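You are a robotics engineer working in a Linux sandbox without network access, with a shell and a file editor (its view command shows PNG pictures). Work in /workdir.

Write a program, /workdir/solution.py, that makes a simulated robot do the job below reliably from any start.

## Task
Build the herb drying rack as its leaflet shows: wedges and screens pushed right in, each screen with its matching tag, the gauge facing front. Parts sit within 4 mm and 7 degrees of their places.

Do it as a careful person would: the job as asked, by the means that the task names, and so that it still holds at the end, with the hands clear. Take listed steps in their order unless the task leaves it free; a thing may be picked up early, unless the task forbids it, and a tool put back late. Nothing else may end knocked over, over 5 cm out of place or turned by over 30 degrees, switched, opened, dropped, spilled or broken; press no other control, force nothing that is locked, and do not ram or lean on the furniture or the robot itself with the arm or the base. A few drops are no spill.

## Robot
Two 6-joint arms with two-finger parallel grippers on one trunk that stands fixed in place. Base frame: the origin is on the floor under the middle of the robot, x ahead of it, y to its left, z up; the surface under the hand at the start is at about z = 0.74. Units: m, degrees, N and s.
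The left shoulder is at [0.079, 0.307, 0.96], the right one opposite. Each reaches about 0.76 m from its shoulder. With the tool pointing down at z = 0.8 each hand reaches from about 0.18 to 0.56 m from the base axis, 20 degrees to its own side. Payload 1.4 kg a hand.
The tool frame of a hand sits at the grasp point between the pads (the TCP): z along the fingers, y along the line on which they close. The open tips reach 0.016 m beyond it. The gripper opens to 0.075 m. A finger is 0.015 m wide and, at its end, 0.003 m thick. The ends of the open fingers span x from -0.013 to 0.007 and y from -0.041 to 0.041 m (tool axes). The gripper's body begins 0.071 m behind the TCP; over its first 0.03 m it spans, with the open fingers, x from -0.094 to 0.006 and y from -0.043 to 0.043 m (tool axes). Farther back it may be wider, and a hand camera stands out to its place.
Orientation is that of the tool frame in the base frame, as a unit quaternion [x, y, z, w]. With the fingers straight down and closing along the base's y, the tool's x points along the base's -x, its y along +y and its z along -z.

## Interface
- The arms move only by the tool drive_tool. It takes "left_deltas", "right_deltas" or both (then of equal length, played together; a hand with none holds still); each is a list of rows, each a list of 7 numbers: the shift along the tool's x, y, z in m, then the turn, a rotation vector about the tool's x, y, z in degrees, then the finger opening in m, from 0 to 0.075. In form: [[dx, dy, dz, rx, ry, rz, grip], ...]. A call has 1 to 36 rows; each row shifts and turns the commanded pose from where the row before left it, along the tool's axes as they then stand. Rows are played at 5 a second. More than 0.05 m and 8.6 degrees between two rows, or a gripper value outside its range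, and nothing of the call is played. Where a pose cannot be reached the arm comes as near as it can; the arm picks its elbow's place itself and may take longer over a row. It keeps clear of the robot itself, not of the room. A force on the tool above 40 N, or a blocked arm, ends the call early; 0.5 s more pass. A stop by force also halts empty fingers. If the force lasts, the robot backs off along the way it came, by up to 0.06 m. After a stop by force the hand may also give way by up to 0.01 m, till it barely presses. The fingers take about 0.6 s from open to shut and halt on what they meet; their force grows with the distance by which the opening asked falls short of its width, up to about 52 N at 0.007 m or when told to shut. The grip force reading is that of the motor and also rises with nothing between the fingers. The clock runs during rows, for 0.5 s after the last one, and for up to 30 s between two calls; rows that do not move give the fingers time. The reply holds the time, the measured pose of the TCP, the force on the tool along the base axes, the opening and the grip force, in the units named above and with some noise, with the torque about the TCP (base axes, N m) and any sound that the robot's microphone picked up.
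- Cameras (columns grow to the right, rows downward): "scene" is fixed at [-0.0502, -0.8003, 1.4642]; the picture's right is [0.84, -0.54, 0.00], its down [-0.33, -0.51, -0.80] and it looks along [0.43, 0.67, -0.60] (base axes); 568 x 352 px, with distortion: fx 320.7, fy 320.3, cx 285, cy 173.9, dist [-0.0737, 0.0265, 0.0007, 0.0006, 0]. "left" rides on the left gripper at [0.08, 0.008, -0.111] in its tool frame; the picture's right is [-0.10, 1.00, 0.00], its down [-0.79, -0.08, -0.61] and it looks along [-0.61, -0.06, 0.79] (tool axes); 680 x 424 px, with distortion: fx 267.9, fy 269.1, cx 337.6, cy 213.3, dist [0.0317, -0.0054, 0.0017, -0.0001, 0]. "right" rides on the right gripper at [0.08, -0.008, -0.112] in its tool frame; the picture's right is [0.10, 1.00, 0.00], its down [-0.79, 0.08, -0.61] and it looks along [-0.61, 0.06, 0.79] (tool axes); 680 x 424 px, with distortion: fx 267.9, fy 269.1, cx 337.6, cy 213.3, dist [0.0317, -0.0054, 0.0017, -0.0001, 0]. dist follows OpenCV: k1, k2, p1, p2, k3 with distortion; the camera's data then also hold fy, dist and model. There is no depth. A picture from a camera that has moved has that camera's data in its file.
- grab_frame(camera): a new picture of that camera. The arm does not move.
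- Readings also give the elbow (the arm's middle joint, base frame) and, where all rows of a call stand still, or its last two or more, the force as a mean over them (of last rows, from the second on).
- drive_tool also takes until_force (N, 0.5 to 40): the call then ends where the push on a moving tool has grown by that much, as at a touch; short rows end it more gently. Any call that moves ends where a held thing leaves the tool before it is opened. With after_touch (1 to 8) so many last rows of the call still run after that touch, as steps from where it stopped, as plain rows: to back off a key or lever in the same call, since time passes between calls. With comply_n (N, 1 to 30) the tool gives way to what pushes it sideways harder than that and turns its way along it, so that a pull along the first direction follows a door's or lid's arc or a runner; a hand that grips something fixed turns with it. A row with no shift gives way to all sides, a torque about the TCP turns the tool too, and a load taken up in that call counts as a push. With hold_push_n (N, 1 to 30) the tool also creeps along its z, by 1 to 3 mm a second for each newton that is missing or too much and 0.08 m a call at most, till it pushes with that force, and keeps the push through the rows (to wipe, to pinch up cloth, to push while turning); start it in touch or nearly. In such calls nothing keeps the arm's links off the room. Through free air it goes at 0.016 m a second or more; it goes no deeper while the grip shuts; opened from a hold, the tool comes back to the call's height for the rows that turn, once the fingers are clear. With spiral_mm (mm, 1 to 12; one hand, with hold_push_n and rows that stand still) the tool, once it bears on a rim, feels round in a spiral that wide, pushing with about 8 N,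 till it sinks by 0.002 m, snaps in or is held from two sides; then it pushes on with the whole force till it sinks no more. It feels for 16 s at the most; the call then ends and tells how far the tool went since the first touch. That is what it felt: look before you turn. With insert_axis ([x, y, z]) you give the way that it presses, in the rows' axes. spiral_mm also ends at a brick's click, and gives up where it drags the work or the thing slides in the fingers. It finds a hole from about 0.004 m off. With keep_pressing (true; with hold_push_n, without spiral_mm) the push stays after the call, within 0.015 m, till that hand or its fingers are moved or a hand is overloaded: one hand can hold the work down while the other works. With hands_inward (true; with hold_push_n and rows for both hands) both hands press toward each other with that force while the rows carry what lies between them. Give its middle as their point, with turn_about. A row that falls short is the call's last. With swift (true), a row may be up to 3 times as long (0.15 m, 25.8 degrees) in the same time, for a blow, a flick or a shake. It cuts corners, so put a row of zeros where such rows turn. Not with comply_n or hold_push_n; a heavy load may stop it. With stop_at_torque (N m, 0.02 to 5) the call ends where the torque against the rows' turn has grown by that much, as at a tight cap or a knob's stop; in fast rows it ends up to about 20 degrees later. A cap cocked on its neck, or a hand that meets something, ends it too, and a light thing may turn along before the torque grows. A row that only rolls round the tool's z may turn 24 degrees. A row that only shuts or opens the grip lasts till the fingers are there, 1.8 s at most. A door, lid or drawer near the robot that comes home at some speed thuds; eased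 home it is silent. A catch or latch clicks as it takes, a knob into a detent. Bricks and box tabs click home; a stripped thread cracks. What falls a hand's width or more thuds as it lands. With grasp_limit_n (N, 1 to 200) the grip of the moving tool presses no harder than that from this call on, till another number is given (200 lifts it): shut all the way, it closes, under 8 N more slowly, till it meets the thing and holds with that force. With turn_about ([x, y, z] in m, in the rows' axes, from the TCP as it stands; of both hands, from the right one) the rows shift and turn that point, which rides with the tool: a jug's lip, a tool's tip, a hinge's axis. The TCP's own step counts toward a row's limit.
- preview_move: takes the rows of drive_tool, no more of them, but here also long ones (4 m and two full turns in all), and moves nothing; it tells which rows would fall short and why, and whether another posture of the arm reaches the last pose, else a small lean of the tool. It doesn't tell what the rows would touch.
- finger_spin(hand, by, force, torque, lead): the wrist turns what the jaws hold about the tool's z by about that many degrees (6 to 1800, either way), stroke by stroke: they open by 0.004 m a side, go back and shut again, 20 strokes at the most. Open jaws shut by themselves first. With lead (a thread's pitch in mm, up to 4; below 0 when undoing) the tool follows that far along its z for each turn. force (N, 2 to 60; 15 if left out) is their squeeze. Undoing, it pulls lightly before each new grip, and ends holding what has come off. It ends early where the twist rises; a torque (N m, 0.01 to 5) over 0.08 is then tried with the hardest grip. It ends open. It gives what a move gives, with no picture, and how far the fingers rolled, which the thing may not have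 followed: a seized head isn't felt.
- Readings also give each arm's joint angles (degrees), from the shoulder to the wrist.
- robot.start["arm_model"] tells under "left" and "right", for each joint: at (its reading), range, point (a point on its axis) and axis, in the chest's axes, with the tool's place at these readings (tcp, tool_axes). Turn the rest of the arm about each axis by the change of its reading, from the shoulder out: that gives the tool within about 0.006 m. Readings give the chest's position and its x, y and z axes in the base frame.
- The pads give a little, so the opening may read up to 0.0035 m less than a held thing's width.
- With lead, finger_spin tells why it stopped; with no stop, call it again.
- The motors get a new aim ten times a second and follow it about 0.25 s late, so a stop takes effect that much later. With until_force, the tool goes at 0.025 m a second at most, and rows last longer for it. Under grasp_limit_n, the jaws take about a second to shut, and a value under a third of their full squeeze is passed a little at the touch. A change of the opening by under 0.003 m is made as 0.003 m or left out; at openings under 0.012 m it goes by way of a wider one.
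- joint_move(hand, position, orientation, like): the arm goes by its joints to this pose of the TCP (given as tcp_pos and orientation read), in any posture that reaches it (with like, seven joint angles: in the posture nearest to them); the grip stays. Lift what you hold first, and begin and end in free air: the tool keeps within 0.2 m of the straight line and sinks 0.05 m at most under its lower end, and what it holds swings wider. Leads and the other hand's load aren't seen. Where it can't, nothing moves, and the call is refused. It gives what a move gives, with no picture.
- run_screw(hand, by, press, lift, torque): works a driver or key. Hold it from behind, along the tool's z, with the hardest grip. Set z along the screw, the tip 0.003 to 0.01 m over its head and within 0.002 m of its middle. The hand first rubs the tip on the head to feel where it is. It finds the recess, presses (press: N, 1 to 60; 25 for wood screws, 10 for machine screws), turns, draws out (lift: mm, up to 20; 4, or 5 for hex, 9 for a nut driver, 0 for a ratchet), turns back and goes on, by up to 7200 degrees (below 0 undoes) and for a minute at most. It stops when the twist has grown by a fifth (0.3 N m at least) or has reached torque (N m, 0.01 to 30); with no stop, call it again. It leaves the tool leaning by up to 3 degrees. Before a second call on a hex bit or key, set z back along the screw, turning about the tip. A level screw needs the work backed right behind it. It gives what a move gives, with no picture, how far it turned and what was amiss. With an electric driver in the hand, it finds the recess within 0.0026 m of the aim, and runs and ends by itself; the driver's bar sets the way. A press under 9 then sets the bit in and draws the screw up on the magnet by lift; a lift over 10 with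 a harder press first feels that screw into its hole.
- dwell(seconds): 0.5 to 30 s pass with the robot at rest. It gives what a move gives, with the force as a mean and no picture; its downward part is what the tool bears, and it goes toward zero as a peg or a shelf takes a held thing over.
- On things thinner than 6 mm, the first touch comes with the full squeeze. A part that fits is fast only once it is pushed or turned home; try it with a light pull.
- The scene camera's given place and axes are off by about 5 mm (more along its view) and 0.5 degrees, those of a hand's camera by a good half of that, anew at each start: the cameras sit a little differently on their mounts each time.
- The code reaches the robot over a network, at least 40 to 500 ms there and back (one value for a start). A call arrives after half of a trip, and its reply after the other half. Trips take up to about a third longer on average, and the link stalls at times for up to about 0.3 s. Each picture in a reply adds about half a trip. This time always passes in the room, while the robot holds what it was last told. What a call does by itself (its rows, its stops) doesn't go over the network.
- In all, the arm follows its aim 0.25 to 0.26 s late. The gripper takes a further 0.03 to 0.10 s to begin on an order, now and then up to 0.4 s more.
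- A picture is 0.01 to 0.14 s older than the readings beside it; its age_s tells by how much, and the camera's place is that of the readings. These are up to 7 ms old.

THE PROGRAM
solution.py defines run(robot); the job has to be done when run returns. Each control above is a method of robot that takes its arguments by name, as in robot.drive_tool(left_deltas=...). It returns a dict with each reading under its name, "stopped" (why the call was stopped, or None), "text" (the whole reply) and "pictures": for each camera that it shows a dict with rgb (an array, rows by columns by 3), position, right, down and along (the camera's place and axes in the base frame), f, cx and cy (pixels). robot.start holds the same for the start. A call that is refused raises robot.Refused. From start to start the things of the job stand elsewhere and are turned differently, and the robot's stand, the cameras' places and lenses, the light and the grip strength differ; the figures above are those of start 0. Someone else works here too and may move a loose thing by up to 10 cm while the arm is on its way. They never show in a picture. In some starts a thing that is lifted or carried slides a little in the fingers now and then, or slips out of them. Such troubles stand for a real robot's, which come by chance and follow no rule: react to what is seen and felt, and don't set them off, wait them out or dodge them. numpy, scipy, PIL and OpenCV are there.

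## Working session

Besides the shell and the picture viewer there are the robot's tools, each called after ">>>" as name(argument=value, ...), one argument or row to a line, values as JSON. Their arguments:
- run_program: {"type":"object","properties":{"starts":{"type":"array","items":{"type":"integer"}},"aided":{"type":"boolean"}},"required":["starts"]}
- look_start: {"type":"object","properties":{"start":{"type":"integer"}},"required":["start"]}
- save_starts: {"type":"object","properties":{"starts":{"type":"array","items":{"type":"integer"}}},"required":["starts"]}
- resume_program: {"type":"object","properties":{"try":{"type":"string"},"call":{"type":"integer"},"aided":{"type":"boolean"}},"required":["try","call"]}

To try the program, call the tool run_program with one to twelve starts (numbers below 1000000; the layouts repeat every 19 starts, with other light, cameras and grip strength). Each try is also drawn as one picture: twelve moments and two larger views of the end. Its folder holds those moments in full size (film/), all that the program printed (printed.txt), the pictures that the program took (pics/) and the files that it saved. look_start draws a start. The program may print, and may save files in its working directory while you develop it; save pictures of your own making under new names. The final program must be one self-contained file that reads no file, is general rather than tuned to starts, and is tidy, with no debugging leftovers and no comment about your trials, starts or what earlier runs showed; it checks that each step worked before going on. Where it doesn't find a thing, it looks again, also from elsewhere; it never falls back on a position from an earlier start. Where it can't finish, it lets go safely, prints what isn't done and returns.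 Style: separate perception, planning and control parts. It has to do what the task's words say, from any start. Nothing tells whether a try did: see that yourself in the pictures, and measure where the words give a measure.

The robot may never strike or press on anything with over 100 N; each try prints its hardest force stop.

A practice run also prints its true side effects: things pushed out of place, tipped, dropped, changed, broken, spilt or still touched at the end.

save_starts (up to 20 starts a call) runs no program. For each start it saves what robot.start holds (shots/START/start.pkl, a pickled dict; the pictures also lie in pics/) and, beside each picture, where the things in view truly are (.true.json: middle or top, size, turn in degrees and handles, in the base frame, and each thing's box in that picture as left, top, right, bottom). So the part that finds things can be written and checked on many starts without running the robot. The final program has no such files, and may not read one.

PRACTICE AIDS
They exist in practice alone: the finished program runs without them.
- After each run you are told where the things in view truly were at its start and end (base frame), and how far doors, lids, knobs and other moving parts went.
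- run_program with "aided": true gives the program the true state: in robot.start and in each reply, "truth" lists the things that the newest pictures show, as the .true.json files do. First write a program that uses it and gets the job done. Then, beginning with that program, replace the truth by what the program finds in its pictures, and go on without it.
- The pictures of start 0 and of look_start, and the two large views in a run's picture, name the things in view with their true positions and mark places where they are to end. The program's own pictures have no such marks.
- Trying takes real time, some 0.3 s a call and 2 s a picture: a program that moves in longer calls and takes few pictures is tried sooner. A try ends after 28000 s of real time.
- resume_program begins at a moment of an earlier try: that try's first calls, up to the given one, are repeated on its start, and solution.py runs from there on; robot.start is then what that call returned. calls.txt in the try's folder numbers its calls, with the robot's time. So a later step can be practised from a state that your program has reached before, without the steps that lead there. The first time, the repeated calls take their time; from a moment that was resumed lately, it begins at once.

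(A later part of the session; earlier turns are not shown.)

```bash
cd /workdir; cat src/46_find.py
```

```text
# ==================================================================================================
# Perception: finding parts that lie about
# ==================================================================================================

TABLE_LEVEL = -BOARD_THICKNESS * MM
WORK_AREA = np.array([[-260, -600], [260, 520]]) * MM
LYING_FLAT = spread((2, 2, 0.15), (0.2, 0.2, 3))
LYING_ASKEW = spread(2, 4)
IN_HOLDER = spread((0.8, 0.8, 0.4), (0.3, 0.3, 1))
PICTURES_PER_POSE = 4


class Ground:
    """The heights of all that a loose part could lie on, as far as it begins below a ceiling."""
    CELL = 2 * MM

    def __init__(self, world, part, ceiling=0.0):
        self.origin = WORK_AREA[0] - 0.15
        self.heights = np.full(((WORK_AREA[1] + 0.15 - self.origin) / self.CELL).astype(int), TABLE_LEVEL, np.float32)
        solids = [transform(body.pose, box_corners(box)) for body in world.bodies for box in body.shape.boxes
                  if body.known and body is not part and not body.held]
        for corners in sorted(solids, key=lambda corners: corners[:, 2].max()):
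            if corners[:, 2].min() < max(ceiling, 30 * MM):
                outline = np.rint((corners[:, :2] - self.origin) / self.CELL).astype(np.int32)[:, ::-1]
                cv2.fillConvexPoly(self.heights, cv2.convexHull(outline), float(corners[:, 2].max()))
        self.heights = cv2.erode(self.heights, np.ones((3, 3)))

    def under(self, points):
        cells = np.clip(np.rint((points[..., :2] - self.origin) / self.CELL).astype(int), 0, np.array(self.heights.shape) - 1)
        return self.heights[cells[..., 0], cells[..., 1]]

    def dropped(self, points, poses):
        """The poses, raised or lowered till one of some points on them touches."""
        points = applied(poses[:, :3], np.pad(points, ((0, 0), (0, 1)), constant_values=1))
        return shifted(poses, (self.under(points) - points[..., 2]).max(-1)[..., None] * Z)


def area_grid(spacing):
    return np.stack(np.meshgrid(*(np.arange(low, high, spacing) for low, high in WORK_AREA.T)), -1).reshape(-1, 2)


def near_board(world, places):
    return (np.abs(places) < world.board.shape.bounds[0, 3:5] + 40 * MM).all(1)


def colour_map(shape, pictures, places, ground):
    """How much some pictures show a shape's paints over places on the ground."""
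    levels = [place_of(pose, shape.mass_centre)[2] for pose, _ in shape.rests]
    results, paints = [], np.unique(shape.sketch[1][0].labels)
    for level in (min(levels), min(max(levels), 30 * MM)):
        points = np.column_stack([places, ground.under(places) + level])
        totals, counts = np.zeros(len(places)), np.ones(len(places))
        for picture in pictures:
            local = transform(invert(picture.pose), points)
            totals += np.max([picture.paint_evidence(paint, local, 2, shape.small) for paint in paints], 0)
            counts += picture.shows(points)
        results.append(totals / counts)
    return np.max(results, 0)


def view_scores(shape, poses, pictures, sigma):
    """How well a shape at many poses explains the pictures that show each pose best."""
    centres = place_of(poses, shape.centre)
    weights = np.array([p.shows(centres) * np.minimum(0.25 / length(centres - p.pose[:3, 3]), 1) ** 2 for p in pictures])
    weights[weights < np.sort(weights, 0)[-min(len(pictures), PICTURES_PER_POSE)]] = 0
    scores = np.zeros(len(poses))
    for picture, weight in zip(pictures, weights):
        if weight.any():
            scores[weight > 0] += weight[weight > 0] * match_scores(shape, poses[weight > 0], picture, sigma)
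    return scores / (weights.sum(0) + 0.35)


def lying_places(world, part, pictures, near=None, reach=0.15):
    """Poses in which a part might lie, best first, each with its score and the spread to give it.
    The search covers the whole work area, or the reach around and below a point.  A part that has gone
    missing may have fallen, and so lie in more ways than one that was laid out."""
    shape, rng, fallen = part.shape, world.rng, part.lost_at is not None
    ground = Ground(world, part, 0.0 if near is None else near[2])
    twins = np.array([other.centre for other in world.parts if other.kind is part.kind and other.known]).reshape(-1, 3)
    ways = [(pose, steady) for pose, steady in shape.rests if pose[2, 2] > 0.99 or fallen or not part.kind.level]
    rests, supports = np.array([pose for pose, _ in ways]), shape.probes[:90]
    likelihoods = np.array([steady + 20 * DEG * shape.small + 40 * DEG * (pose[2, 2] > 0.99) for pose, steady in ways])
    large, places = not shape.small, area_grid(5 * MM)
    if near is not None:
        places = places[np.argsort(length(places - near[:2]))[:int(np.pi * (reach / (5 * MM)) ** 2)]]
    odds = np.exp((4 if large else 6) * colour_map(shape, pictures, places, ground))
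    odds *= np.where(ground.under(places) > 1 * MM, 0.7 if fallen else 0.1, 1) * np.where(near_board(world, places), 1, 0.2)
    count = min(16000, 3000 + 12 * len(places)) if large else min(30000, 16000 + 6 * len(places))
    samples = np.column_stack([places[rng.choice(len(places), count, p=odds / odds.sum())] + rng.normal(0, 3 * MM, (count, 2)),
                               rng.normal(0, DEG, (count, 2)) * rng.choice([0, 0, 4, 10 * fallen] if large else [0, 0, 18], (count, 1)),
                               rng.uniform(-np.pi, np.pi, count),
                               rng.choice(len(rests), count, p=likelihoods / likelihoods.sum())])

    def poses_of(rows, lean=1):
        upright = turn(Z, rows[:, 4]) @ rests[np.rint(rows[:, 5]).astype(int)]
        leaning = turn(X, lean * rows[:, 2]) @ turn(Y, lean * rows[:, 3]) @ upright
        return ground.dropped(supports, shifted(leaning, np.pad(rows[:, :2], ((0, 0), (0, 1)))))

    def score(rows, sigma):
        poses = poses_of(rows)
        raised = place_of(poses, shape.mass_centre)[:, 2] - rests[np.rint(rows[:, 5]).astype(int), 2] @ [*shape.mass_centre, 1]
        taken = (length((place_of(poses, shape.centre)[:, None] - twins) * (1, 1, 0.5)) < 22 * MM).any(1)
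        return (view_scores(shape, poses, pictures, sigma) - taken - (0.04 if fallen else 0.12) * (raised > 6 * MM)
                - 0.08 * length(rows[:, 2:4]))

    widths = np.array([15 * MM, 15 * MM, 2 * DEG, 2 * DEG, 12 * DEG, 1e-6] if large else
                      [7 * MM, 7 * MM, 6 * DEG, 6 * DEG, 25 * DEG, 1e-6])
    sigmas = [8, 8, 8, 4, 4, 4, 2, 2, 2, 2] if large else [4, 4, 2, 2, 2, 2, 1, 1, 1, 1]
    rows, scores = climb_peaks(score, samples, widths, sigmas, rng, 10 + count // 600)
    result = []
    for pose, flat, value in zip(poses_of(rows), poses_of(rows, 0), scores):
        under = ground.under(transform(flat, shape.mass_centre + 8 * MM * sphere_directions(12)))
        level = np.ptp(under) < 1 * MM and gap_between(pose, flat)[1] < 8 * DEG and gap_between(pose, flat)[0] < 6 * MM
        result.append((flat, value, LYING_FLAT) if level else (pose, value, LYING_ASKEW))
    for pose in HOLDER_POSES.get(part.name, ()):
        if near is None or length(pose[:2, 3] - near[:2]) < reach:
            result.append((pose, view_scores(shape, pose[None], pictures, 2)[0] + 0.1, IN_HOLDER))
    return sorted(result, key=lambda place: -place[1])


def distinct_places(places, count, distance, angle=np.pi):
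    """The first few places of a list that differ from each other by a distance or an angle."""
    result = []
    for place in places:
        gaps = [gap_between(place[0], other[0]) for other in result]
        if len(result) < count and all(shift > distance or turned > angle for shift, turned in gaps):
            result.append(place)
    return result


def best_place(world, part, close, others, near):
    """Lays a part where it best explains some close pictures of the ground near a point; returns that fit."""
    part.known = False
    places = distinct_places(lying_places(world, part, close + others, near, 35 * MM), 4, 4 * MM, 12 * DEG)
    scores = [world.lay_on(close, part, pose, spreads).score + 0.3 * score for pose, score, spreads in places]
    pose, _, spreads = places[np.argmax(scores)]
    return world.lay_on(close, part, pose, spreads)
```

```bash
cd /workdir; for s in 1 2 6 10 12 17; do echo "== $s"; ./lb 037_start$s | grep -a -B3 -A3 '!!' | cut -c1-130; grep -a MEM runs/037_start$s/log.txt; done
```

```text
== 1
c430 ==== STEP calendula screen
c430 plan calendula screen l14 c0.78 (23 204 18|0 -40 0) > (0 0 103|0 -40 -0)
c432 ERR calen [-18.9 -23.3 0.4] tilt 0/0
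c432 !!  calendula screen isn't where it was
c435 SEATED right frame off (0.4 0.0 0.2|-0.2 0.1 0.1)
c437 SEATED left frame off (-0.4 -0.2 0.0|-0.0 -0.2 -0.0)
c437 search calendula screen
   39 c56     MEM 413
  332 c755  MEM 422
== 2
c171 ERR top b [-0.6 1.6 7.2] tilt 1/4
c173 ERR top b [-0.6 1.6 7.2] tilt 1/4
c186 settle FAILED err [-0. -3.5 7.2] rem 46.4/35 side [ 0.8 -3. -3. -0.3 -3. -0. ]
c187 !!  left hand doesn't get to its place
c190 SEATED right frame off (-0.1 0.3 0.5|-0.0 -0.2 0.5)
c192 SEATED left frame off (0.7 0.4 0.1|-0.1 -0.0 0.2)
c192 plan top bar l48 c0.50 (75 6 258|-90 -52 0) > (75 11 215|-89 -51 -0)
--
c340 path right 4s ok
c343 ERR wedge [ 2.2 -0.3 -0. ] tilt 7/2
c349 ERR wedge [ 2.9 -0.2 -0. ] tilt 1/10
c361 !!  wedge isn't seen in its seat
c364 ERR wedge [ 2.9 -0.1 -2.6] tilt 5/9
c366 ERR wedge [ 2.8 -0. -2.6] tilt 5/9
c366 search wedge
c378 plan wedge r13 c2.13 (66 49 243|7 -42 -3) > (-92 66 23|71 -30 -0)
c381 ERR wedge [ 3.2 -23.8 0. ] tilt 12/9
c381 !!  wedge isn't where it was
c384 SEATED left frame off (-0.5 -0.1 0.6|0.0 0.3 1.9)
c384 search wedge
c396 plan wedge l13 c0.75 (72 52 241|-106 -57 20) > (72 50 241|3 -60 -3) short 19
c399 ERR wedge [ 12.7 -10.5 1.5] tilt 11/9
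c399 !!  wedge isn't where it was
c402 SEATED left frame off (-0.3 -0.4 -0.0|0.0 0.0 2.1)
c406 SEATED left wedge off (-18.5 -1.5 1.1|1.8 -2.5 -10.2)
c406 plan push wedge l13 c0.27 (67 48 237|-169 -84 171) > (69 49 238|19 -84 -19) short 19
--
c712 plan lavender tag l4 c1.11 (-45 328 35|-90 -20 -0) > (9 38 159|-90 -20 0)
c715 ERR laven [ 3.1 0.6 -0.6] tilt 1/0
c722 ERR laven [3.6 1. 2.9] tilt 6/1
c722 !!  lavender tag has shifted in the fingers
c725 SEATED lavender screen off (-1.3 0.0 0.1|0.3 0.1 0.1)
c725 plan lavender tag l4 c3.38 (-46 327 58|-89 -19 -1) > (-109 94 21|-119 19 1)
c728 ERR laven [0.9 2.1 0.8] tilt 45/39
--
c748 ERR laven [1.6 3.9 1. ] tilt 45/40
c750 ERR laven [0.3 3.3 0.3] tilt 0/4
c752 ERR laven [0.4 1.3 1. ] tilt 0/4
c752 !!  lavender tag has shifted in the fingers
c755 SEATED lavender screen off (-1.0 -0.1 -0.0|-0.1 0.1 -0.1)
c755 plan lavender tag l4 c4.13 (9 65 167|-121 -89 31) > (-141 294 31|-82 -44 0)
c757 ERR laven [3.2 2.6 0.9] tilt 45/40
--
c765 plan lavender tag l4 c1.46 (-137 262 19|-82 25 -0) > (10 37 159|-90 -20 0)
c769 ERR laven [ 2.7 0.1 -2.3] tilt 45/40
c775 ERR laven [ 3. -2.2 -1.6] tilt 47/41
c775 !!  lavender tag has shifted in the fingers
c778 SEATED lavender screen off (-1.0 -0.4 0.3|0.0 0.2 -0.1)
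c778 plan lavender tag l4 c3.35 (-138 266 43|-82 25 -0) > (-82 -41 28|-114 -21 0)
c781 ERR laven [ 0.6 2.3 -0.7] tilt 1/7
--
c871 ERR chamo [ 3. 1.1 -0.8] tilt 1/0
c881 ERR chamo [ 3.5 1.8 -0.7] tilt 7/1
c882 ERR chamo [ 3.6 2.1 -0.5] tilt 7/1
c882 !!  chamomile tag has shifted in the fingers
c885 SEATED chamomile screen off (-0.7 -1.6 -0.0|0.5 -0.0 0.2)
c885 plan chamomile tag l4 c0.90 (-45 400 58|-90 -25 -1) > (7 46 197|-90 -18 5)
c889 ERR chamo [-0. -0.8 -1.7] tilt 5/8
   37 c60     MEM 402
  511 c985  MEM 412
== 6
c297 plan nettle screen r14 c0.92 (-137 -205 22|0 -20 -0) > (-25 0 69|-0 -20 -0) short 25
c302 TEXT right hand out of reach, approached as far as the arm can: row 5 (row 5: the arm would meet the robot's body; short by 0
c302 settle FAILED err [0. 0. 0.] 
c303 !!  right arm was stopped: out of reach
c307 SEATED right frame off (0.1 -0.1 0.4|0.1 -0.4 0.2)
c309 SEATED left frame off (0.1 -0.0 0.2|0.1 0.2 -0.1)
c309 plan nettle screen r14 c1.43 (-136 -204 20|-0 -15 -0) > (-25 -0 68|0 -15 0) short 25
--
c362 ==== STEP nettle tag
c362 plan nettle tag l4 c1.39 (-115 325 36|-89 -9 -0) > (6 33 83|-90 -10 5)
c372 ERR nettl [-0.9 -3.1 3.2] tilt 3/0
c372 !!  nettle tag has shifted in the fingers
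c375 SEATED nettle screen off (-1.1 -1.9 -0.1|0.1 0.0 -0.0)
c375 plan nettle tag l4 c3.36 (-116 324 58|-90 -9 -0) > (-99 -70 27|-156 -11 1)
c385 plan nettle tag l36 c0.90 (-101 -57 19|-67 -50 0) > (-2 41 72|0 -49 -0)
   37 c60     MEM 415
  374 c836  MEM 416
== 10
c118 ERR top b [ -0.5 -4.1 -12.7] tilt 17/0
c120 ERR top b [ -0.6 -3.6 -12.7] tilt 17/0
c122 ERR top b [ -0.5 -3.6 -12.7] tilt 17/0
c122 !!  top bar has shifted in the fingers
c125 SEATED right frame off (-0.8 0.1 -0.0|0.1 0.0 0.1)
c127 SEATED left frame off (0.8 0.0 0.4|-0.2 0.0 -0.1)
c127 plan top bar r48 c1.98 (74 -10 268|90 -50 -0) > (-95 51 163|73 -67 0)
c128 path right 4s NONE
c128 !! re is no free way for the right arm
c131 SEATED right frame off (-0.5 0.1 0.2|0.1 -0.0 0.2)
c133 SEATED left frame off (0.7 -0.2 0.3|-0.1 -0.1 -0.2)
c133 plan top bar r48 c1.99 (74 -10 268|90 -50 -0) > (-65 -22 174|85 -67 0)
--
c241 ==== STEP left wedge
c241 plan wedge r13 c2.23 (112 -404 25|-8 -10 -0) > (28 -351 25|-27 -10 0)
c243 ERR wedge [-5.7 0.3 -0.3] tilt 0/0
c243 !!  wedge isn't where it was
c244 path right 4s NONE
c244 path right 4s NONE
c246 SEATED left frame off (0.2 -0.1 0.2|-0.1 -0.1 -0.0)
c246 search wedge
c255 plan wedge r13 c2.67 (109 -403 25|-8 -10 -0) > (-82 -308 25|-81 -10 0)
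c257 ERR wedge [-5.7 0.3 -0.4] tilt 0/0
c257 !!  wedge isn't where it was
c260 SEATED left frame off (0.2 -0.0 -0.0|-0.2 -0.2 -0.1)
c260 search wedge
c269 plan wedge r14 c2.81 (113 -398 26|80 40 0) > (-65 -5 26|137 40 -0)
   36 c54     MEM 421
  389 c841  MEM 434
== 12
c87 stir err [-0.2 0.4 1.1] rem 16.1/18 side [-0.3 0.6 -0. -0.3 0.6 -0.1]
c98 stir err [-1.3 0.1 2.2] rem 17.3/18 side [-2.3 1.4 0. -2.4 1. -0.3]
c99 stir err [-1.6 0.6 2.2] rem 17.3/18 side [-1.9 2.2 0. -1.9 2. -0.2]
c100 !!  side frame does not go in
c101 plan side frame l8 c0.50 (64 -69 225|3 -70 -1) > (66 -71 199|2 -70 -0)
c117 stir err [-1.7 1.1 1.9] rem 17.0/18 side [-1.7 1.7 -0. -1.7 1.3 -0.1]
c118 stir err [-1.1 0.4 2.5] rem 17.7/18 side [-2.6 1.2 -0. -2.6 0.4 -0.5]
--
c453 plan nettle tag r4 c4.22 (-115 328 35|90 -25 -0) > (-48 71 30|5 -25 -0)
c472 ERR nettl [-1.4 1.8 -0.7] tilt 6/1
c473 ERR nettl [-1.4 1.6 -0.5] tilt 6/1
c473 !!  nettle tag has shifted in the fingers
c476 SEATED nettle screen off (-0.6 1.8 -0.2|0.0 0.3 0.0)
c476 plan nettle tag r4 c3.72 (-114 328 60|90 -24 -0) > (-129 117 30|170 -18 0)
c479 ERR nettl [-2.1 0. -1.2] tilt 1/7
--
c623 path right 5s NONE
c623 path right 4s NONE
c623 path right 5s NONE
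c623 !!  right arm can't make way
c626 SEATED right frame off (-0.0 0.0 0.0|0.2 0.2 0.0)
c628 SEATED left frame off (-0.6 0.0 0.3|-0.1 0.1 0.2)
c632 SEATED calendula screen off (-2.3 2.0 -0.0|0.1 -0.2 0.0)
   37 c59     MEM 409
  507 c948  MEM 419
== 17
c603 SEATED chamomile screen off (-1.2 0.9 -0.1|0.4 0.1 0.3)
c603 ==== STEP chamomile tag
c603 plan chamomile tag l4 c1.09 (-45 387 36|89 20 0) > (7 35 197|88 19 -5)
c606 !!  chamomile tag isn't where it was
c609 SEATED chamomile screen off (-0.8 1.0 -0.0|0.1 -0.2 0.1)
c609 search chamomile tag
c617 plan chamomile tag l36 c1.16 (-49 396 35|-0 -44 0) > (6 44 196|0 -45 0)
   39 c59     MEM 412
  319 c709  MEM 422
```

```bash
cd /workdir; ./lb 037_start15 | grep -a -n '!!' | head -12; ./lb 037_start15 | awk '/STEP chamomile tag/{f=1} f' | head -40; ls runs/037_start15 | grep -v "^o_" | head -40 | tr '\n' ' '; ls runs/037_start12 | grep path;  ls runs/037_start10 | grep path
```

```text
41:c391 !!  nettle tag isn't where it was
59:c516 !!  right arm can't make way
71:c523 !! re is no place to look from
107:c774 !!  chamomile tag isn't seen in its seat
109:c847 !!  chamomile tag was not found
113:c932 !!  chamomile tag was not found
116:c999 !!  chamomile tag was not found
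118:c1074 !!  chamomile tag was not found
120:c1162 !!  chamomile tag was not found
122:c1236 !!  chamomile tag was not found
126:c1284 !!  chamomile tag isn't where it was
129:c1351 !!  chamomile tag was not found
c671 ==== STEP chamomile tag
c671 plan chamomile tag l4 c0.93 (-44 399 36|-90 -14 -0) > (9 48 197|-90 -15 0)
c705 SEATED chamomile tag off (-0.4 0.1 1.2|0.6 1.8 0.2)
c705 ==== STEP gauge
c705 plan gauge r44 c0.33 (73 -395 45|0 -58 0) > (69 0 247|-0 -59 0)
c741 SEATED gauge off (-0.1 0.4 -0.1|0.9 0.2 1.2)
c741 ==== ROUND True
c744 SEATED right frame off (0.5 0.1 0.0|-0.2 0.1 0.2)
c746 SEATED left frame off (-0.7 0.0 0.7|-0.1 -0.1 -0.1)
c748 SEATED top bar off (-0.5 0.4 -0.2|-0.1 -0.1 -0.1)
c752 SEATED right wedge off (-2.1 -0.3 0.0|0.3 0.4 2.1)
c754 SEATED left wedge off (-2.3 0.3 0.6|-2.2 3.1 1.3)
c756 SEATED nettle screen off (-1.4 -1.8 -0.0|0.2 0.1 -0.1)
c758 SEATED nettle tag off (-0.4 0.4 0.2|-1.1 1.0 0.2)
c760 SEATED calendula screen off (-0.6 1.2 -0.1|0.1 0.1 -0.1)
c762 SEATED calendula tag off (-0.3 0.3 0.6|-0.0 0.7 0.0)
c764 SEATED lavender screen off (-0.3 -2.1 0.0|0.0 0.1 -0.1)
c766 SEATED lavender tag off (-0.6 0.2 0.4|0.1 2.2 0.3)
c768 SEATED chamomile screen off (-1.9 0.3 -0.1|0.5 0.0 -0.2)
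c774 !!  chamomile tag isn't seen in its seat
c779 search chamomile tag
c847 !!  chamomile tag was not found
c848 search chamomile tag
c876 path right 4s NONE
c876 path right 4s NONE
c932 !!  chamomile tag was not found
c933 search chamomile tag
c974 pic 274 right UNMATCHED 0.00 
c999 !!  chamomile tag was not found
c1000 search chamomile tag
c1074 !!  chamomile tag was not found
c1075 search chamomile tag
c1162 !!  chamomile tag was not found
c1163 search chamomile tag
c1236 !!  chamomile tag was not found
c1237 search chamomile tag
c1281 plan chamomile tag r36 c5.80 (-201 -313 18|-19 14 -42) > (117 -317 33|-117 30 -0)
c1284 ERR chamo [-218.2 -370.4 -178.1] tilt 42/0
c1284 !!  chamomile tag isn't where it was
c1290 SEATED chamomile screen off (-2.3 0.7 -0.1|0.5 -0.0 -0.1)
bad_100.pkl bad_101.pkl bad_117.pkl bad_147.pkl bad_148.pkl bad_149.pkl bad_150.pkl bad_274.pkl bad_455.pkl bad_520.pkl bad_564.pkl bad_566.pkl bad_749.pkl bad_781.pkl calls.txt ck_00_c42.pkl ck_01_c82.pkl ck_02_c112.pkl ck_03_c145.pkl ck_04_c216.pkl ck_05_c301.pkl ck_06_c386.pkl ck_07_c442.pkl ck_08_c479.pkl ck_09_c548.pkl ck_10_c606.pkl ck_11_c637.pkl ck_12_c671.pkl ck_13_c705.pkl ck_drift_c127.pkl ck_path142_c388.pkl ck_path205_c514.pkl ck_path210_c516.pkl ck_path215_c516.pkl ck_path219_c516.pkl ck_path224_c516.pkl ck_path232_c523.pkl ck_path235_c523.pkl ck_path238_c523.pkl ck_path242_c523.pkl ck_path205_c600.pkl
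ck_path219_c620.pkl
ck_path223_c620.pkl
ck_path227_c620.pkl
ck_path232_c620.pkl
ck_path236_c620.pkl
ck_path241_c620.pkl
ck_path248_c623.pkl
ck_path252_c623.pkl
ck_path257_c623.pkl
ck_path261_c623.pkl
ck_path322_c707.pkl
ck_path104_c185.pkl
ck_path120_c244.pkl
ck_path124_c244.pkl
ck_path148_c281.pkl
ck_path240_c547.pkl
ck_path261_c564.pkl
ck_path74_c128.pkl
```

```bash
cd /workdir; cat dev/hooks.py dev/traces.py
```

```text
# ---- dev hooks ----
import resource as _resource, time as _time, pickle as _pickle, os as _os, sys as _sys, traceback as _tb, functools as _ft
np.set_printoptions(precision=1,suppress=True,linewidth=220)
class _D: depth=0; n=0; calls=0; t0=_time.process_time(); truth={}; robot=None; world=None; prof={}; save=True; raw=[]; out=_sys.stdout
def _log(*a): print('%5.0f c%-4d'%(_time.process_time()-_D.t0,_D.calls)+' '*_D.depth,*a,flush=True,file=_D.out)
def _short(v):
    if isinstance(v,Body): return v.name
    if isinstance(v,Arm): return v.side
    if isinstance(v,Seat): return '['+v.name+']'
    if isinstance(v,np.ndarray) and v.shape==(4,4): return _ps(v)
    if isinstance(v,(bool,np.bool_,str,type(None),int)): return str(v)
    if isinstance(v,float): return '%.4f'%v
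    return '.'
def _ps(T):
    e=Rotation.from_matrix(T[:3,:3]).as_euler('ZYX',degrees=True); return '(%.1f %.1f %.1f|%.1f %.1f %.1f)'%(*(T[:3,3]/MM),*e)
def _trace(owner,*names,quiet=False):
    for name in names:
        f=getattr(owner,name) if owner else globals()[name]
        def g(*a,_f=f,_n=name,**k):
            if not quiet: _log(_n,' '.join(s for s in map(_short,[*a,*k.values()]) if s!='.')); _D.depth+=1
            t=_time.process_time()
            for x in a:
                if isinstance(x,Part): _D.part=x
            try:
                r=_f(*a,**k)
                if not quiet and _short(r) not in('.','None'): _log('->',_short(r))
                return r
            except Setback as e:
                if not getattr(e,'told',0): _log('!! Setback',e); e.told=1
                raise
            finally:
                if not quiet: _D.depth-=1
                p=_D.prof.setdefault(_n,[0,0]); p[0]+=1; p[1]+=_time.process_time()-t
        setattr(owner,name,g) if owner else globals().__setitem__(name,g)
def _overlay(world,pic,name,sc=1.5):
    im=(255*np.clip(pic.light,0,1)**(0.75/2.2)).astype(np.uint8)[:,:,::-1]
    im=cv2.resize(im,None,fx=sc,fy=sc,interpolation=cv2.INTER_CUBIC); sight=Sight(world,pic.arm)
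    for b in world.bodies:
        if b.known:
            e=sight.visible(pic.pose,b,b.shape.edges); uv=pic.lens.pixels(transform(invert(pic.pose)@b.pose,e.points))
            f=pic.fits.get(b); col=(255,255,0) if f is None or f.score>=GOOD_FIT else (0,0,255)
            for p in (uv+.5)*sc-.5: cv2.circle(im,(int(round(p[0]*8)),int(round(p[1]*8))),5,col,-1,cv2.LINE_AA,3)
    im=np.ascontiguousarray(im[::-1,::-1]); cv2.putText(im,name,(5,18),0,0.6,(0,255,255),2); cv2.imwrite('o_'+name+'.jpg',im,[1,88])
_fuse=World.fuse
def _fuse2(self,pic,bodies=None):
    before=_snapshot(_D.rig) if _D.save and hasattr(_D,'rig') else None
    hv={b:b.value for b in self.bodies if isinstance(b.parent,Arm)}; _fuse(self,pic); r=pic.matched; _D.n+=1
    if before and (KEEP_ALL or not r or any(isinstance(b.parent,Arm) and b.parent is pic.arm and f.edges<0.5 for b,f in pic.fits.items())):
        before.update(rgb=_D.reply['pictures'][pic.arm.side]['rgb'],side=pic.arm.side,start=None); _pickle.dump(before,open('bad_%03d.pkl'%_D.n,'wb'))
    _log('pic',_D.n,pic.arm.side,'OK' if r else 'UNMATCHED','%.2f'%Fit.joined(pic.fits.values()).edges,' '.join('%s %.2f/%.1f/%d'%(b.name[:3]+b.name.split()[-1][0],f.edges,f.colour,f.extent) for b,f in pic.fits.items() if f.extent>(0 if b.held or b is getattr(_D,'part',None) else 100 if f.score<GOOD_FIT else 9999)))
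    if self.parts[2].seat and abs(self.parts[2].pose[1,3]-getattr(_D,'lean',0))>1*MM: _D.lean=self.parts[2].pose[1,3]; _log('    LEAN %.1f'%(_D.lean/MM))
    for b,v in hv.items():
        d=pose_twist(invert(PAD)@b.value@invert(v)@PAD)/(MM,MM,MM,DEG,DEG,DEG)
        if np.abs(d).max()>1: _log('    in hand moved',d)
    if _D.save: _overlay(self,pic,'%03d'%_D.n); _errs(self)
    return r
World.fuse=_fuse2
_TN={'wedge':'wedge key','gauge':'humidity gauge'}
def _errs(w):
    ts=[t for t in getattr(_D,'reply',{}).get('truth') or [] if isinstance(t,dict)]
    for t in ts:
        if t['name']=='rack base': _D.base=np.array(t['centre'])
    p=getattr(_D,'part',None); out=[]
    if p is None or not hasattr(_D,'base'): return
    c=getattr(_D,'course',None)
    for b in [p]+([h for h in c.holders if h is not w.base] if c and c.part is p else []):
        cand=[(w.robot.pose[:3,:3]@(t['centre']-_D.base)+w.base.centre,t) for t in ts if t['name']==_TN.get(b.name,b.name)]
        if cand and b.known:
            q,t=min(cand,key=lambda c:length(c[0]-b.centre))
            if length(q-b.centre)>3*MM or b.held and abs(t['tilt']-np.arccos(min(abs(b.pose[2,2]),1))/DEG)>2.5: out.append('%s %s tilt %.0f/%d'%(b.name[:5],(b.centre-q)/MM,np.arccos(min(abs(b.pose[2,2]),1))/DEG,t['tilt']))
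    if out: _log('    ERR',*out)
_KEYS={'time','truth','stopped','chest position','chest axes'}|{s+'_'+k for s in SIDES for k in ('tcp_pos','orientation','force','moment','grip_width','finger_force','joint angles','elbow','mean force')}|{s+" joints allow a turn about the tool's z of" for s in SIDES}
class _Robot:
    def __init__(s,r): s.r=r; s.start=r.start; s.Refused=r.Refused
    def __getattr__(s,n):
        def f(**k):
            rep=getattr(s.r,n)(**k); _D.calls+=1
            for t in rep.get('truth') or []:
                if isinstance(t,dict):
                    for k in [k for k in _D.truth if k[0]==t['name'] and k[1]<_D.calls]: del _D.truth[k]
                    _D.truth.setdefault((t['name'],_D.calls),[]).append(t)
            m=_resource.getrusage(0).ru_maxrss//1024
            if m>getattr(_D,'mem',300)+60: _D.mem=m; _log('MEM',m)
            _D.reply=rep
            if rep.get('stopped'): _log('STOPPED',rep['stopped'])
            for l in rep['text'].split('\n') if n=='drive_tool' else ():
                if l.split(':')[0] not in _KEYS: _log('TEXT',l[:200])
            return rep
        return f
def _report(world):
    R=invert(world.robot.pose); _log('board',_ps(R))
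    for b in world.bodies[1:]:
        c=max([k[1] for k in _D.truth if k[0].split()[-1]==b.name.split()[-1] and k[0].split()[0] in b.name+' humidity' or k[0]=='wedge key'==b.name+' key'],default=None)
        ts=[t for k,v in _D.truth.items() if k[1]==c and (k[0]==b.name or b.name in k[0]) for t in v]
        p=place_of(R,b.centre); t=min(ts,key=lambda t:length(p-t['centre'])) if ts else None
        _log('  %-17s'%b.name,b.known,_ps(b.pose),'' if t is None else 'truth c%d d=%s yaw %.0f (est %.0f) tilt %s'%(c,(p-t['centre'])/MM,t['yaw'],Rotation.from_matrix((R@b.pose)[:3,:3]).as_euler('ZYX',degrees=True)[0]-90,t['tilt']))
def _profile(): _log({k:(v[0],round(v[1])) for k,v in _D.prof.items()})
def _snapshot(rig):
    w=rig.world; e=w.estimate
    return dict(values=e.values(),cov=e.covariance.copy(),calls=_D.calls,n=_D.n,parents=[e.frames.index(f.parent) if f.parent in e.frames else None for f in e.frames],
      known=[b.known for b in w.bodies],seats=[None if p.seat is None else w.seats.index(p.seat) for p in w.parts],
      arms=[(a.joints,a.heading_drift,a.opening,vars(rig.orders[a]),None) for a in w.arms],goal=getattr(_D,'goal',None),start=_D.start,grips=[None if p.grip is None else vars(p.grip) for p in w.parts])
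def _checkpoint(rig,name): _pickle.dump(_snapshot(rig),open('ck_%s_c%d.pkl'%(name.replace(' ','_'),_D.calls),'wb'))
def _restore(path,robot=None):
    d=_pickle.load(open(path,'rb')); _D.ck=d
    if d['start'] is None:
        import glob; d['start']=_pickle.load(open(_os.path.dirname(path)+'/start.pkl','rb'))
    _D.start=d['start']; w=World(d['start']); e=w.estimate
    for f,v,p in zip(e.frames,d['values'],d['parents']): f.value=v; f.parent=None if p is None else e.frames[p]
    w.searching=False; w.disturbed=True; e.covariance=d["cov"]; _D.calls=d['calls']; _D.n=d['n']
    for b,k in zip(w.bodies,d['known']): b.known=k
    for p,s in zip(w.parts,d['seats']):
        if s is not None: p.seat=w.seats[s]; w.seats[s].part=p; w.seats[s].done=True
    for p in w.parts:
        if p.name=='top bar' and p.pose[2,2]<0: p.value=p.value@shift_mm(z=8)@turn(X,np.pi)@shift_mm(z=-8)
    class R: start=d['start']
    rig=Rig(R,w); rig.robot=robot
    for a,(j,h,o,c,g) in zip(w.arms,d['arms']):
        a.joints,a.heading_drift,a.opening=j,h,o
        if g is None: vars(rig.orders[a]).update(c)
        else: rig.orders[a].restart(solve_joints(invert(ARM_ROOTS[a.side])@c)); rig.orders[a].opening=g
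    for p,g in zip(w.parts,d.get('grips',[])): p.grip=g and Grips(**g)
    return rig
def _begin(robot):
    _D.start={k:v for k,v in robot.start.items() if k!='truth'}; _D.t0=_time.process_time(); _D.out=open('log.txt','w'); return _Robot(robot)
def _keep_start(): _pickle.dump(_D.start,open('start.pkl','wb'))
KEEP_ALL=False
_trace(Scout,'find_board','scan','examine','find')
_trace(Rig,'park')
_trace(None,'lying_places','ranked_views','plan_path',quiet=True); _trace(World,'fuse','picture',quiet=True)
_trace(Handler,'take','observe','insert','hand_over','set_down','push_home','squeeze_home','seek','advance','back_out')
_trace(Scout,'search'); _trace(Builder,'recover','locate','sits_right','set_aside'); _trace(Builder,'next_move','choose',quiet=True)
def _ts(t): return None if t is None else '%s%d c%.2f %s > %s short %d'%(t.arm.side[0],t.grip.width/MM,t.cost,_ps(t.source.pose@t.grip.tool@turn(Y,np.pi)),_ps(t.target.pose@t.grip.tool@turn(Y,np.pi)),t.target.short/MM)
def _after(owner,name,note):
    f=getattr(owner,name) if owner else globals()[name]
    def g(*a,**k):
        r=f(*a,**k); note(r,*a,**k); return r
    setattr(owner,name,g) if owner else globals().__setitem__(name,g)
_after(None,'plan_transfer',lambda t,w,p,*a:_log('plan',p.name,_ts(t)))
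_after(None,'plan_push',lambda t,w,p,*a:_log('plan push',p.name,_ts(t)))
_after(None,'plan_squeeze',lambda t,w,p,*a:_log('plan squeeze',p.name,_ts(t)))
_after(Rig,'shut_fingers',lambda r,s,arm,*a:_log('  width %.1f force %.0f'%(arm.opening/MM,_D.reply[arm.side+'_finger_force'])))
_D.course=None
_after(Course,'__init__',lambda r,c,*a:setattr(_D,'course',c))
def _state(what):
    def f(r,rig,arm,*a,**k):
        c=_D.course; o=rig.orders[arm]; e=(tool_pose(arm.joints)-tool_pose(o.aim))[:3,3]/MM
        s='' if c is None or c.part.parent is not arm else 'rem %.1f/%.0f side %s'%(c.remaining()/MM,c.mouth/MM,(transform(c.part.pose,c.tips)-transform(c.pose(c.remaining()),c.tips)).ravel()/MM)
        if s or what.startswith('settle') or rig.world.load_of(arm): _log(' ',what,'err',e,'trim',o.trim/DEG,'f',_D.reply[arm.side+'_force'],s)
    return f
_after(Rig,'stir',_state('stir')); _after(Rig,'relax',_state('relax')); _after(Rig,'try_travel',_state('travel'))
_settle=Rig.settle; _D.settling=False
def _settle2(*a,**k):
    _D.settling=True
    try: _settle(*a,**k)
    except Setback:
        _state('settle FAILED')(None,*a); _overlay(a[0].world,a[0].picture(a[1]),'%03d_stuck'%_D.n); raise
    finally: _D.settling=False
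    _state('settle')(None,*a)
Rig.settle=_settle2
_after(Rig,'glide',lambda r,*a,**k:_D.settling or _state('glide')(r,*a))
_after(Builder,'sits_right',lambda r,b,p:_log('SEATED',p.seat.name,'off',_ps(invert(seat_pose(b.world,p.seat))@p.pose),'nominal',_ps(invert(b.world.base.pose@p.seat.nominal)@p.pose)))
_pp=plan_path
def plan_path(w,arm,goal,opening,*a):
    t=_time.process_time(); r=_pp(w,arm,goal,opening,*a); t=_time.process_time()-t
    if t>3 or r is None: _D.goal=(arm.side,goal); _log('path',arm.side,'%.0fs'%t,'NONE' if r is None else 'ok'); _checkpoint(_D.rig,'path%d'%_time.process_time())
    return r
_after(Rig,'__init__',lambda r,s,*a:setattr(_D,'rig',s))
_D.off={}
def _drift(r,rig,arm,*a,**k):
    o=rig.orders[arm]; e=(tool_pose(arm.joints)-tool_pose(o.aim))[:3,3]/MM
    if length(e)>9 and length(e-_D.off.get(arm.side,0))>9: _log('DRIFT',arm.side,e,'aim',o.aim/DEG,'is',arm.joints/DEG,_ps(commanded_pose(arm,o.aim))); _D.off[arm.side]=e; _checkpoint(rig,'drift')
_after(Rig,'try_travel',_drift)
```

```bash
cd /workdir; grep -a " c7[67][0-9] \| c70[3-5] " runs/037_start15/log.txt | grep -a -v " c76[0-7] " | cut -c1-170 | head -40
```

```text
  373 c703   pic 154 left OK 0.75 chat 0.63/-0.5/194
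  374 c703  sits_right chamomile tag
  375 c705   pic 155 right OK 1.02 chat 1.04/0.8/251
  375 c705   -> True
  375 c705  SEATED chamomile tag off (-0.4 0.1 1.2|0.6 1.8 0.2) nominal (-1.6 0.4 1.2|0.7 1.5 -0.2)
  375 c705  ==== STEP gauge
  376 c705  plan gauge r44 c0.33 (73.5 -395.3 45.8|0.2 -58.7 0.4) > (69.6 0.5 247.6|-0.5 -59.7 0.2) short 0
  376 c705  take gauge
  416 c768   pic 175 right OK 0.85 chas 0.79/0.5/974 chat 0.47/-0.6/140
  417 c768   -> True
  417 c768  SEATED chamomile screen off (-1.9 0.3 -0.1|0.5 0.0 -0.2) nominal (-1.0 0.2 0.1|0.3 0.1 -0.0)
  417 c768  sits_right chamomile tag
  418 c770   pic 176 left OK 0.81 chat 0.59/-0.4/263
  418 c770       LEAN 0.1
  420 c772   pic 177 right OK 0.71 nett 0.14/0.5/108 calt 0.38/-0.5/117 chat 0.37/-0.6/248
  424 c774   pic 178 left OK 0.79 racb 0.29/0.1/270 nett 0.13/0.5/103 chat 0.22/-0.1/317
  424 c774   !! Setback the chamomile tag isn't seen in its seat
  424 c774  recover 
  424 c775  locate chamomile tag [chamomile tag]
  425 c777   pic 179 right OK 0.86 chat 0.71/-0.6/227
  430 c779   pic 180 left OK 0.81 nett 0.17/0.6/100 lavt 0.16/0.7/126 chat -0.00/0.1/286
  430 c779   search chamomile tag
  430 c779    scan 0.1300
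```

```bash
cd /workdir; sed -n '150,421p' src/44_world.py
```

```text
    def held_by(self, part):
        return [other for other in self.parts if other.seat is not None and part.seat in other.seat.holders]

    def other_arm(self, arm):
        return next(other for other in self.arms if other is not arm)

    def load_of(self, arm):
        return next((body for body in self.bodies if body.parent is arm), None)

    @property
    def rack(self):
        return [self.base, *(part for part in self.parts if part.seat and not part.held)]

    def sway_modes(self):
        """The groups of seated parts that lean together, each with the change of all unknowns for a radian."""
        seated = self.rack[1:]
        frames = [part for part in seated if not part.seat.holders]
        for group in [seated] if len(seated) > len(frames) else [[frame] for frame in frames]:
            mode = np.zeros(self.estimate.size)
            for part in (part for part in group if len(part.seat.holders) != 1):
                _, y, z = part.pose[:3, 3]
                twist = (0, SWAY_PIVOT, -y, 1, 0, 0) if part in frames else (0, SWAY_PIVOT - z, 0, 0, 0, 0)
                mode[part.slot] = adjoint(invert(part.pose)) @ (twist - part.jacobian(len(mode)) @ mode)
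            yield group, mode

    def doubt_seating(self, part, distance):
        """Allows for a part having moved in its seat, above all along its way."""
        self.estimate.loosen(part, distance * np.pad(np.abs(part.kind.way) + 0.1, (0, 3), constant_values=1.3), part.pose)

    def touch_rack(self):
        """Allows for the rack, and what slides in it, having been moved a little."""
        self.disturbed = True
        self.estimate.loosen(self.base, 0.05 * RACK_SHIFT, self.base.pose)
        for part in self.rack[1:]:
            self.doubt_seating(part, 0.5 * MM * part.kind.slides)
        for _, mode in self.sway_modes():
            self.estimate.covariance += (0.2 * DEG) ** 2 * np.outer(mode, mode)

    def picture(self, arm, rgb):
        return Picture(rgb, self.lenses[arm], arm, Sight(self, arm).free_pixels(arm.camera.pose))

    def fit_of(self, picture, body, sight=None):
        sight, camera = sight or Sight(self, picture.arm), picture.pose
        edges, faces = (sight.visible(camera, body, samples, picture.free).moved(body.pose)
                        for samples in (body.shape.edges, body.shape.sketch[1][0]))
        if len(edges) < 8:
            return Fit(0.0, 0.0, 0.0)
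        _, normals, _, _, along = edge_geometry(picture.lens, camera, edges)
        bins = direction_bins(normals[:, 0], normals[:, 1])
        evidence = picture.edge_evidence(bins, transform(invert(camera), edges.points), 1)
        colour = sum(picture.paint_evidence(paint, transform(invert(camera), faces.points[faces.labels == paint]), 1).sum()
                     for paint in np.unique(faces.labels))
        return Fit(evidence @ along / along.sum(), colour / max(len(faces), 5), along.sum() * body.shape.spacing)

    def _doubt(self, arm, edges, covariance):
        """By how many pixels edges may lie from where they are expected, at one standard deviation."""
        rows = edge_geometry(self.lenses[arm], arm.camera.pose, edges)[2]
        return float(np.sqrt(np.percentile(((rows @ covariance) * rows).sum(1), 80)))

    def _search(self, picture, sight, bodies, covariance, doubt):
        """The move, in the board's frame, that best lays a rigid group of bodies on a picture."""
        picture.pose, axes = picture.arm.camera.pose, make_pose(bodies[0].centre)
        mapping = adjoint(invert(axes))
        root = np.linalg.cholesky(mapping @ covariance @ mapping.T + 1e-12 * np.eye(6))
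        placed = [(body.shape, invert(axes) @ body.pose, sight.hidden_sketch(picture.pose, body)) for body in bodies]
        gain = 400 if bodies[0] is self.board else 50 / bodies[0].shape.radius

        def score(rows, sigma):
            changes = axes @ twist_pose(rows @ root.T)
            fit = sum(match_scores(shape, changes @ pose, picture, sigma, hidden) * shape.radius for shape, pose, hidden in placed)
            return gain * fit - 0.5 * (rows ** 2).sum(1)

        coarsest = max(doubt, 5) if bodies[0] is self.board else 5
        sigmas = [sigma for sigma in (16, 8, 4, 2) if sigma < coarsest for _ in range(4)]
        samples = self.rng.normal(size=(int(np.clip(500 * doubt, 2000, 8000)), 6))
        best = climb_peaks(score, samples, np.full(6, 0.8), sigmas + [2, 2], self.rng, 2 * len(sigmas) - 4)[0][0]
        return axes @ twist_pose(root @ best) @ invert(axes)

    def _rough_fit(self, picture, sight, bodies, values, correction, forced):
        """Searches for a group of bodies, led by the first, if its place in the picture is in doubt;
        returns the new correction."""
        arm, estimate, frame = picture.arm, self.estimate, bodies[0]
        edges = [sight.visible(arm.camera.pose, body, body.shape.sketch[0][0]).moved(body.pose) for body in bodies]
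        bodies, edges = [b for b, e in zip(bodies, edges) if len(e) > 15 or b is self.board], Samples.joined(edges)
        if not bodies or len(edges) < 15:
            return correction
        unknowns = slice(0, estimate.size) if frame is self.board else frame.slot
        prior = estimate.covariance[unknowns, unknowns]
        jacobian = estimate.relative_jacobian(frame, arm.camera)[:, unknowns]
        covariance = jacobian @ prior @ jacobian.T
        doubt = self._doubt(arm, edges, covariance)
        if doubt < SEARCH_ABOVE and not forced:
            return correction
        change = self._search(picture, sight, bodies, covariance * (4 if forced else 1), doubt)
        wanted, correction = invert(arm.camera.pose) @ change @ frame.pose, correction.copy()
        for _ in range(4):
            jacobian = estimate.relative_jacobian(frame, arm.camera, frame.pose)[:, unknowns]
            missing = pose_twist(invert(frame.pose) @ arm.camera.pose @ wanted) + jacobian @ correction[unknowns]
            correction[unknowns] = prior @ jacobian.T @ np.linalg.solve(jacobian @ prior @ jacobian.T + 1e-10 * np.eye(6), missing)
            estimate.apply(values, correction)
        return correction

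    def _fit_edges(self, picture, bodies, forced):
        """Moves all unknowns to where the bodies' edges lie on the picture's; returns their covariance."""
        arm, estimate = picture.arm, self.estimate
        values, correction, sight = estimate.values(), np.zeros(estimate.size), Sight(self, arm)
        for body in bodies:
            group = [b for b in bodies if not b.held] if body is self.board else [body]
            correction = self._rough_fit(picture, sight, group, values, correction, forced and body is self.board)
        for step, sigma in enumerate(EDGE_SIGMAS):
            if step % 4 == 0:
                sight = Sight(self, arm)
                seen = [(body, sight.visible(arm.camera.pose, body, body.shape.edges)) for body in bodies]
            information, pull = np.zeros((estimate.size, estimate.size)), np.zeros(estimate.size)
            for body, edges in seen:
                if len(edges) >= 8:
                    matrix, vector = edge_equations(picture, arm.camera.pose, body, edges, sigma)
                    jacobian = estimate.relative_jacobian(body, arm.camera)
                    information += jacobian.T @ matrix @ jacobian
                    pull += jacobian.T @ vector
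            covariance = estimate.narrowed(information)
            correction = covariance @ (pull + information @ correction)
            estimate.apply(values, correction)
        picture.pose = arm.camera.pose
        return covariance

    def _match(self, picture):
        """Fits the estimate to a picture.  Bodies that aren't where they were thought to be are left
        out.  Sets picture.fits, and returns whether the picture could be matched at all."""
        values, bodies = self.estimate.values(), [body for body in self.bodies if body.known]
        forced = False
        for _ in range(4):
            covariance = self._fit_edges(picture, bodies, forced)
            sight = Sight(self, picture.arm)
            fits = {body: self.fit_of(picture, body, sight) for body in bodies}
            picture.fits.update(fits)
            matched = Fit.joined(fits.values()).edges > GOOD_PICTURE
            astray = [body for body in bodies[1:] if fits[body].extent and fits[body].score < GOOD_FIT]
            if matched and not astray:
                self.estimate.covariance = covariance
                return True
            self.estimate.apply(values, np.zeros(self.estimate.size))
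            if forced and not matched and not astray:
                break
            if matched or forced:
                bodies = [body for body in bodies if body not in astray]
            forced = not matched
        picture.pose = picture.arm.camera.pose
        return False

    def _mode_scores(self, picture, group, modes):
        """Rates rows of amounts of some changes of the unknowns by how well a group of bodies then fits a picture."""
        sight = Sight(self, picture.arm)
        placed = [(body.shape, body.pose, modes @ body.jacobian(self.estimate.size).T, sight.hidden_sketch(picture.pose, body))
                  for body in group]
        return lambda rows, sigma: sum(shape.radius * match_scores(shape, twist_pose(rows @ twists) @ pose, picture, sigma, hidden)
                                       for shape, pose, twists, hidden in placed)

    def _follow_sway(self, picture):
        """Leans the seated parts to where a picture shows them."""
        angles = np.linspace(-5, 5, 81) * DEG
        for group, mode in self.sway_modes():
            angle = angles[np.argmax(self._mode_scores(picture, group, mode[None])(angles[:, None], 2) - 0.1 * np.abs(angles))]
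            self.estimate.apply(self.estimate.values(), angle * mode)
            self.estimate.covariance += (0.1 * DEG + min(abs(angle), 0.3 * DEG)) ** 2 * np.outer(mode, mode)

    def _follow_rack(self, picture):
        """Slides the base over the board to where a picture shows the rack."""
        modes = np.vstack([(np.eye(self.estimate.size)[self.base.slot] * RACK_SHIFT[:, None])[RACK_SHIFT > 0],
                           *(2 * DEG * mode for _, mode in self.sway_modes())])
        fit = self._mode_scores(picture, [body for body in self.rack if not body.shape.small], modes)
        samples = self.rng.normal(size=(6000, len(modes))) * self.rng.choice([0.3, 1], (6000, len(modes)))
        rows, _ = climb_peaks(lambda rows, sigma: fit(rows, sigma) - 0.002 * length(rows), samples, np.full(len(modes), 0.4),
                              [8, 4, 4, 4, 2, 2, 2, 2], self.rng, 8)
        self.estimate.apply(self.estimate.values(), rows[0] @ modes)
        self.estimate.covariance += 0.1 ** 2 * modes.T @ modes

    def _drawn_value(self, picture, part):
        """A pose along its seat in which a picture shows a part, if that is clearly not its own, or None."""
        mode, shifts = np.zeros(self.estimate.size), np.arange(-25, 10, 0.5) * MM
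        mode[part.slot] = np.pad(part.kind.way, (0, 3))
        group = [part, *(other for other in self.held_by(part) if not other.held)]
        shift = shifts[np.argmax(self._mode_scores(picture, group, mode[None])(shifts[:, None], 2) - 0.2 * np.abs(shifts))]
        return part.value @ make_pose(shift * part.kind.way) if abs(shift) > 1.2 * MM else None

    def _redraw(self, part, value):
        part.value = value
        self.doubt_seating(part, 1 * MM)

    def _slid_value(self, picture, part):
        """A pose between the fingers that looks unlike a held part's own and explains a picture clearly better, or None."""
        def values(rows):
            return PAD @ twist_pose(rows * slide) @ invert(PAD) @ part.value

        def score(rows, sigma):
            oddness = 0.01 * length(rows) + 0.01 * np.abs((rows * slide)[:, :3] @ sight) / MM
            return match_scores(part.shape, part.parent.pose @ values(rows), picture, sigma) - oddness

        def pixels(value):
            return picture.lens.pixels(transform(invert(picture.arm.camera.value) @ value, part.shape.probes))

        sight, slide = unit((PAD - picture.arm.camera.value)[:3, 3]), slide_spread(part)
        samples = self.rng.normal(size=(30000, 6)) * self.rng.choice([0.3, 1], (30000, 6))
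        rows, scores = climb_peaks(score, samples, np.array([0.3, 2, 0.3, 2, 0.2, 2]), [4, 2, 2, 2, 2, 2, 2], self.rng, 16)
        unlike = np.percentile(length(pixels(values(rows[0])) - pixels(part.value)), 70) > SEARCH_ABOVE
        return values(rows[0]) if unlike and scores[0] > score(np.zeros((1, 6)), 2)[0] + 0.06 else None

    def doubt_grip(self, part, seen):
        """Allows for a held part having slid: if its own hand's camera has seen it, only along that line of sight."""
        if seen:
            sight = make_pose(part.centre, aligning(Z, unit(part.centre - part.parent.camera.pose[:3, 3])))
            self.estimate.loosen(part, spread((0, 0, 4 if part.shape.small else 1), 0), sight)
        else:
            self.estimate.loosen(part, 0.7 * slide_spread(part), part.parent.pose @ PAD)

    def _reconsider(self, picture, belief, change, bodies, least):
        """Matches a picture anew after a change to the belief before it, and keeps that if some bodies fit clearly better."""
        former = self.estimate.belief(), picture.matched, dict(picture.fits)
        self.estimate.restore(belief)
        picture.pose = picture.arm.camera.pose
        change()
        changed = self.estimate.belief()
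        picture.matched = self._match(picture)
        before, after = (Fit.joined([fits[body] for body in bodies]).score for fits in (former[2], picture.fits))
        if after > max(before + 0.05, least):
            return changed
        self.estimate.restore(former[0])
        picture.pose, picture.matched, picture.fits = picture.arm.camera.pose, *former[1:]
        return belief

    def fuse(self, picture):
        """Improves the estimate with a new picture, which may show that a part has slid in its seat or in
        the fingers, or that the rack has moved."""
        def fits_badly(body):
            return picture.fits[body].extent > LARGE_EXTENT and not (picture.matched and picture.fits[body].score > LIKELY_THERE)

        self._follow_sway(picture)
        belief, held = self.estimate.belief(), self.load_of(picture.arm)
        picture.matched = self._match(picture)
        for part in self.rack[1:]:
            value = self._drawn_value(picture, part) if picture.matched and part.kind.slides and fits_badly(part) else None
            if value is not None:
                belief = self._reconsider(picture, belief, partial(self._redraw, part, value), [part], GOOD_PICTURE)
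        if self.disturbed and any(map(fits_badly, self.rack)):
            belief = self._reconsider(picture, belief, partial(self._follow_rack, picture), list(picture.fits), 0.0)
        carried = held is not None and held.seat is None and not 0 < picture.fits[held].extent < TELLING_EXTENT
        value = self._slid_value(picture, held) if carried else None
        if value is not None:
            self._reconsider(picture, belief, partial(self.estimate.reset, held, held.parent, value, FRESH_GRIP, held.parent.pose @ PAD),
                             [held], LIKELY_THERE)

    def lay_on(self, pictures, part, pose, spreads):
        """Takes a part to lie near a pose, fits it to earlier pictures, and returns how well they show it."""
        axes, row, information = make_pose(place_of(pose, part.shape.centre)), np.zeros(6), np.eye(6)
        root = adjoint(axes) * spreads
        part.parent, part.value, part.known = None, pose, True
        sight = Sight(self, self.arms[0])
        seen = [(picture, sight.visible(picture.pose, part, part.shape.edges, picture.free)) for picture in pictures]
        for sigma in EDGE_SIGMAS:
            information, pull = np.eye(6), -row
            for picture, edges in seen:
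                if len(edges) >= 8:
                    matrix, vector = edge_equations(picture, picture.pose, part, edges, sigma)
                    information, pull = information + root.T @ matrix @ root, pull + root.T @ vector
            row = row + np.linalg.solve(information, pull)
            part.value = axes @ twist_pose(spreads * row) @ invert(axes) @ pose
        self.estimate.reset(part, None, part.value, spreads * np.minimum(0.3 + 2 * np.sqrt(np.diag(np.linalg.inv(information))), 1), axes)
        sight = Sight(self, self.arms[0])
        return Fit.joined([self.fit_of(picture, part, sight) for picture in pictures])
```

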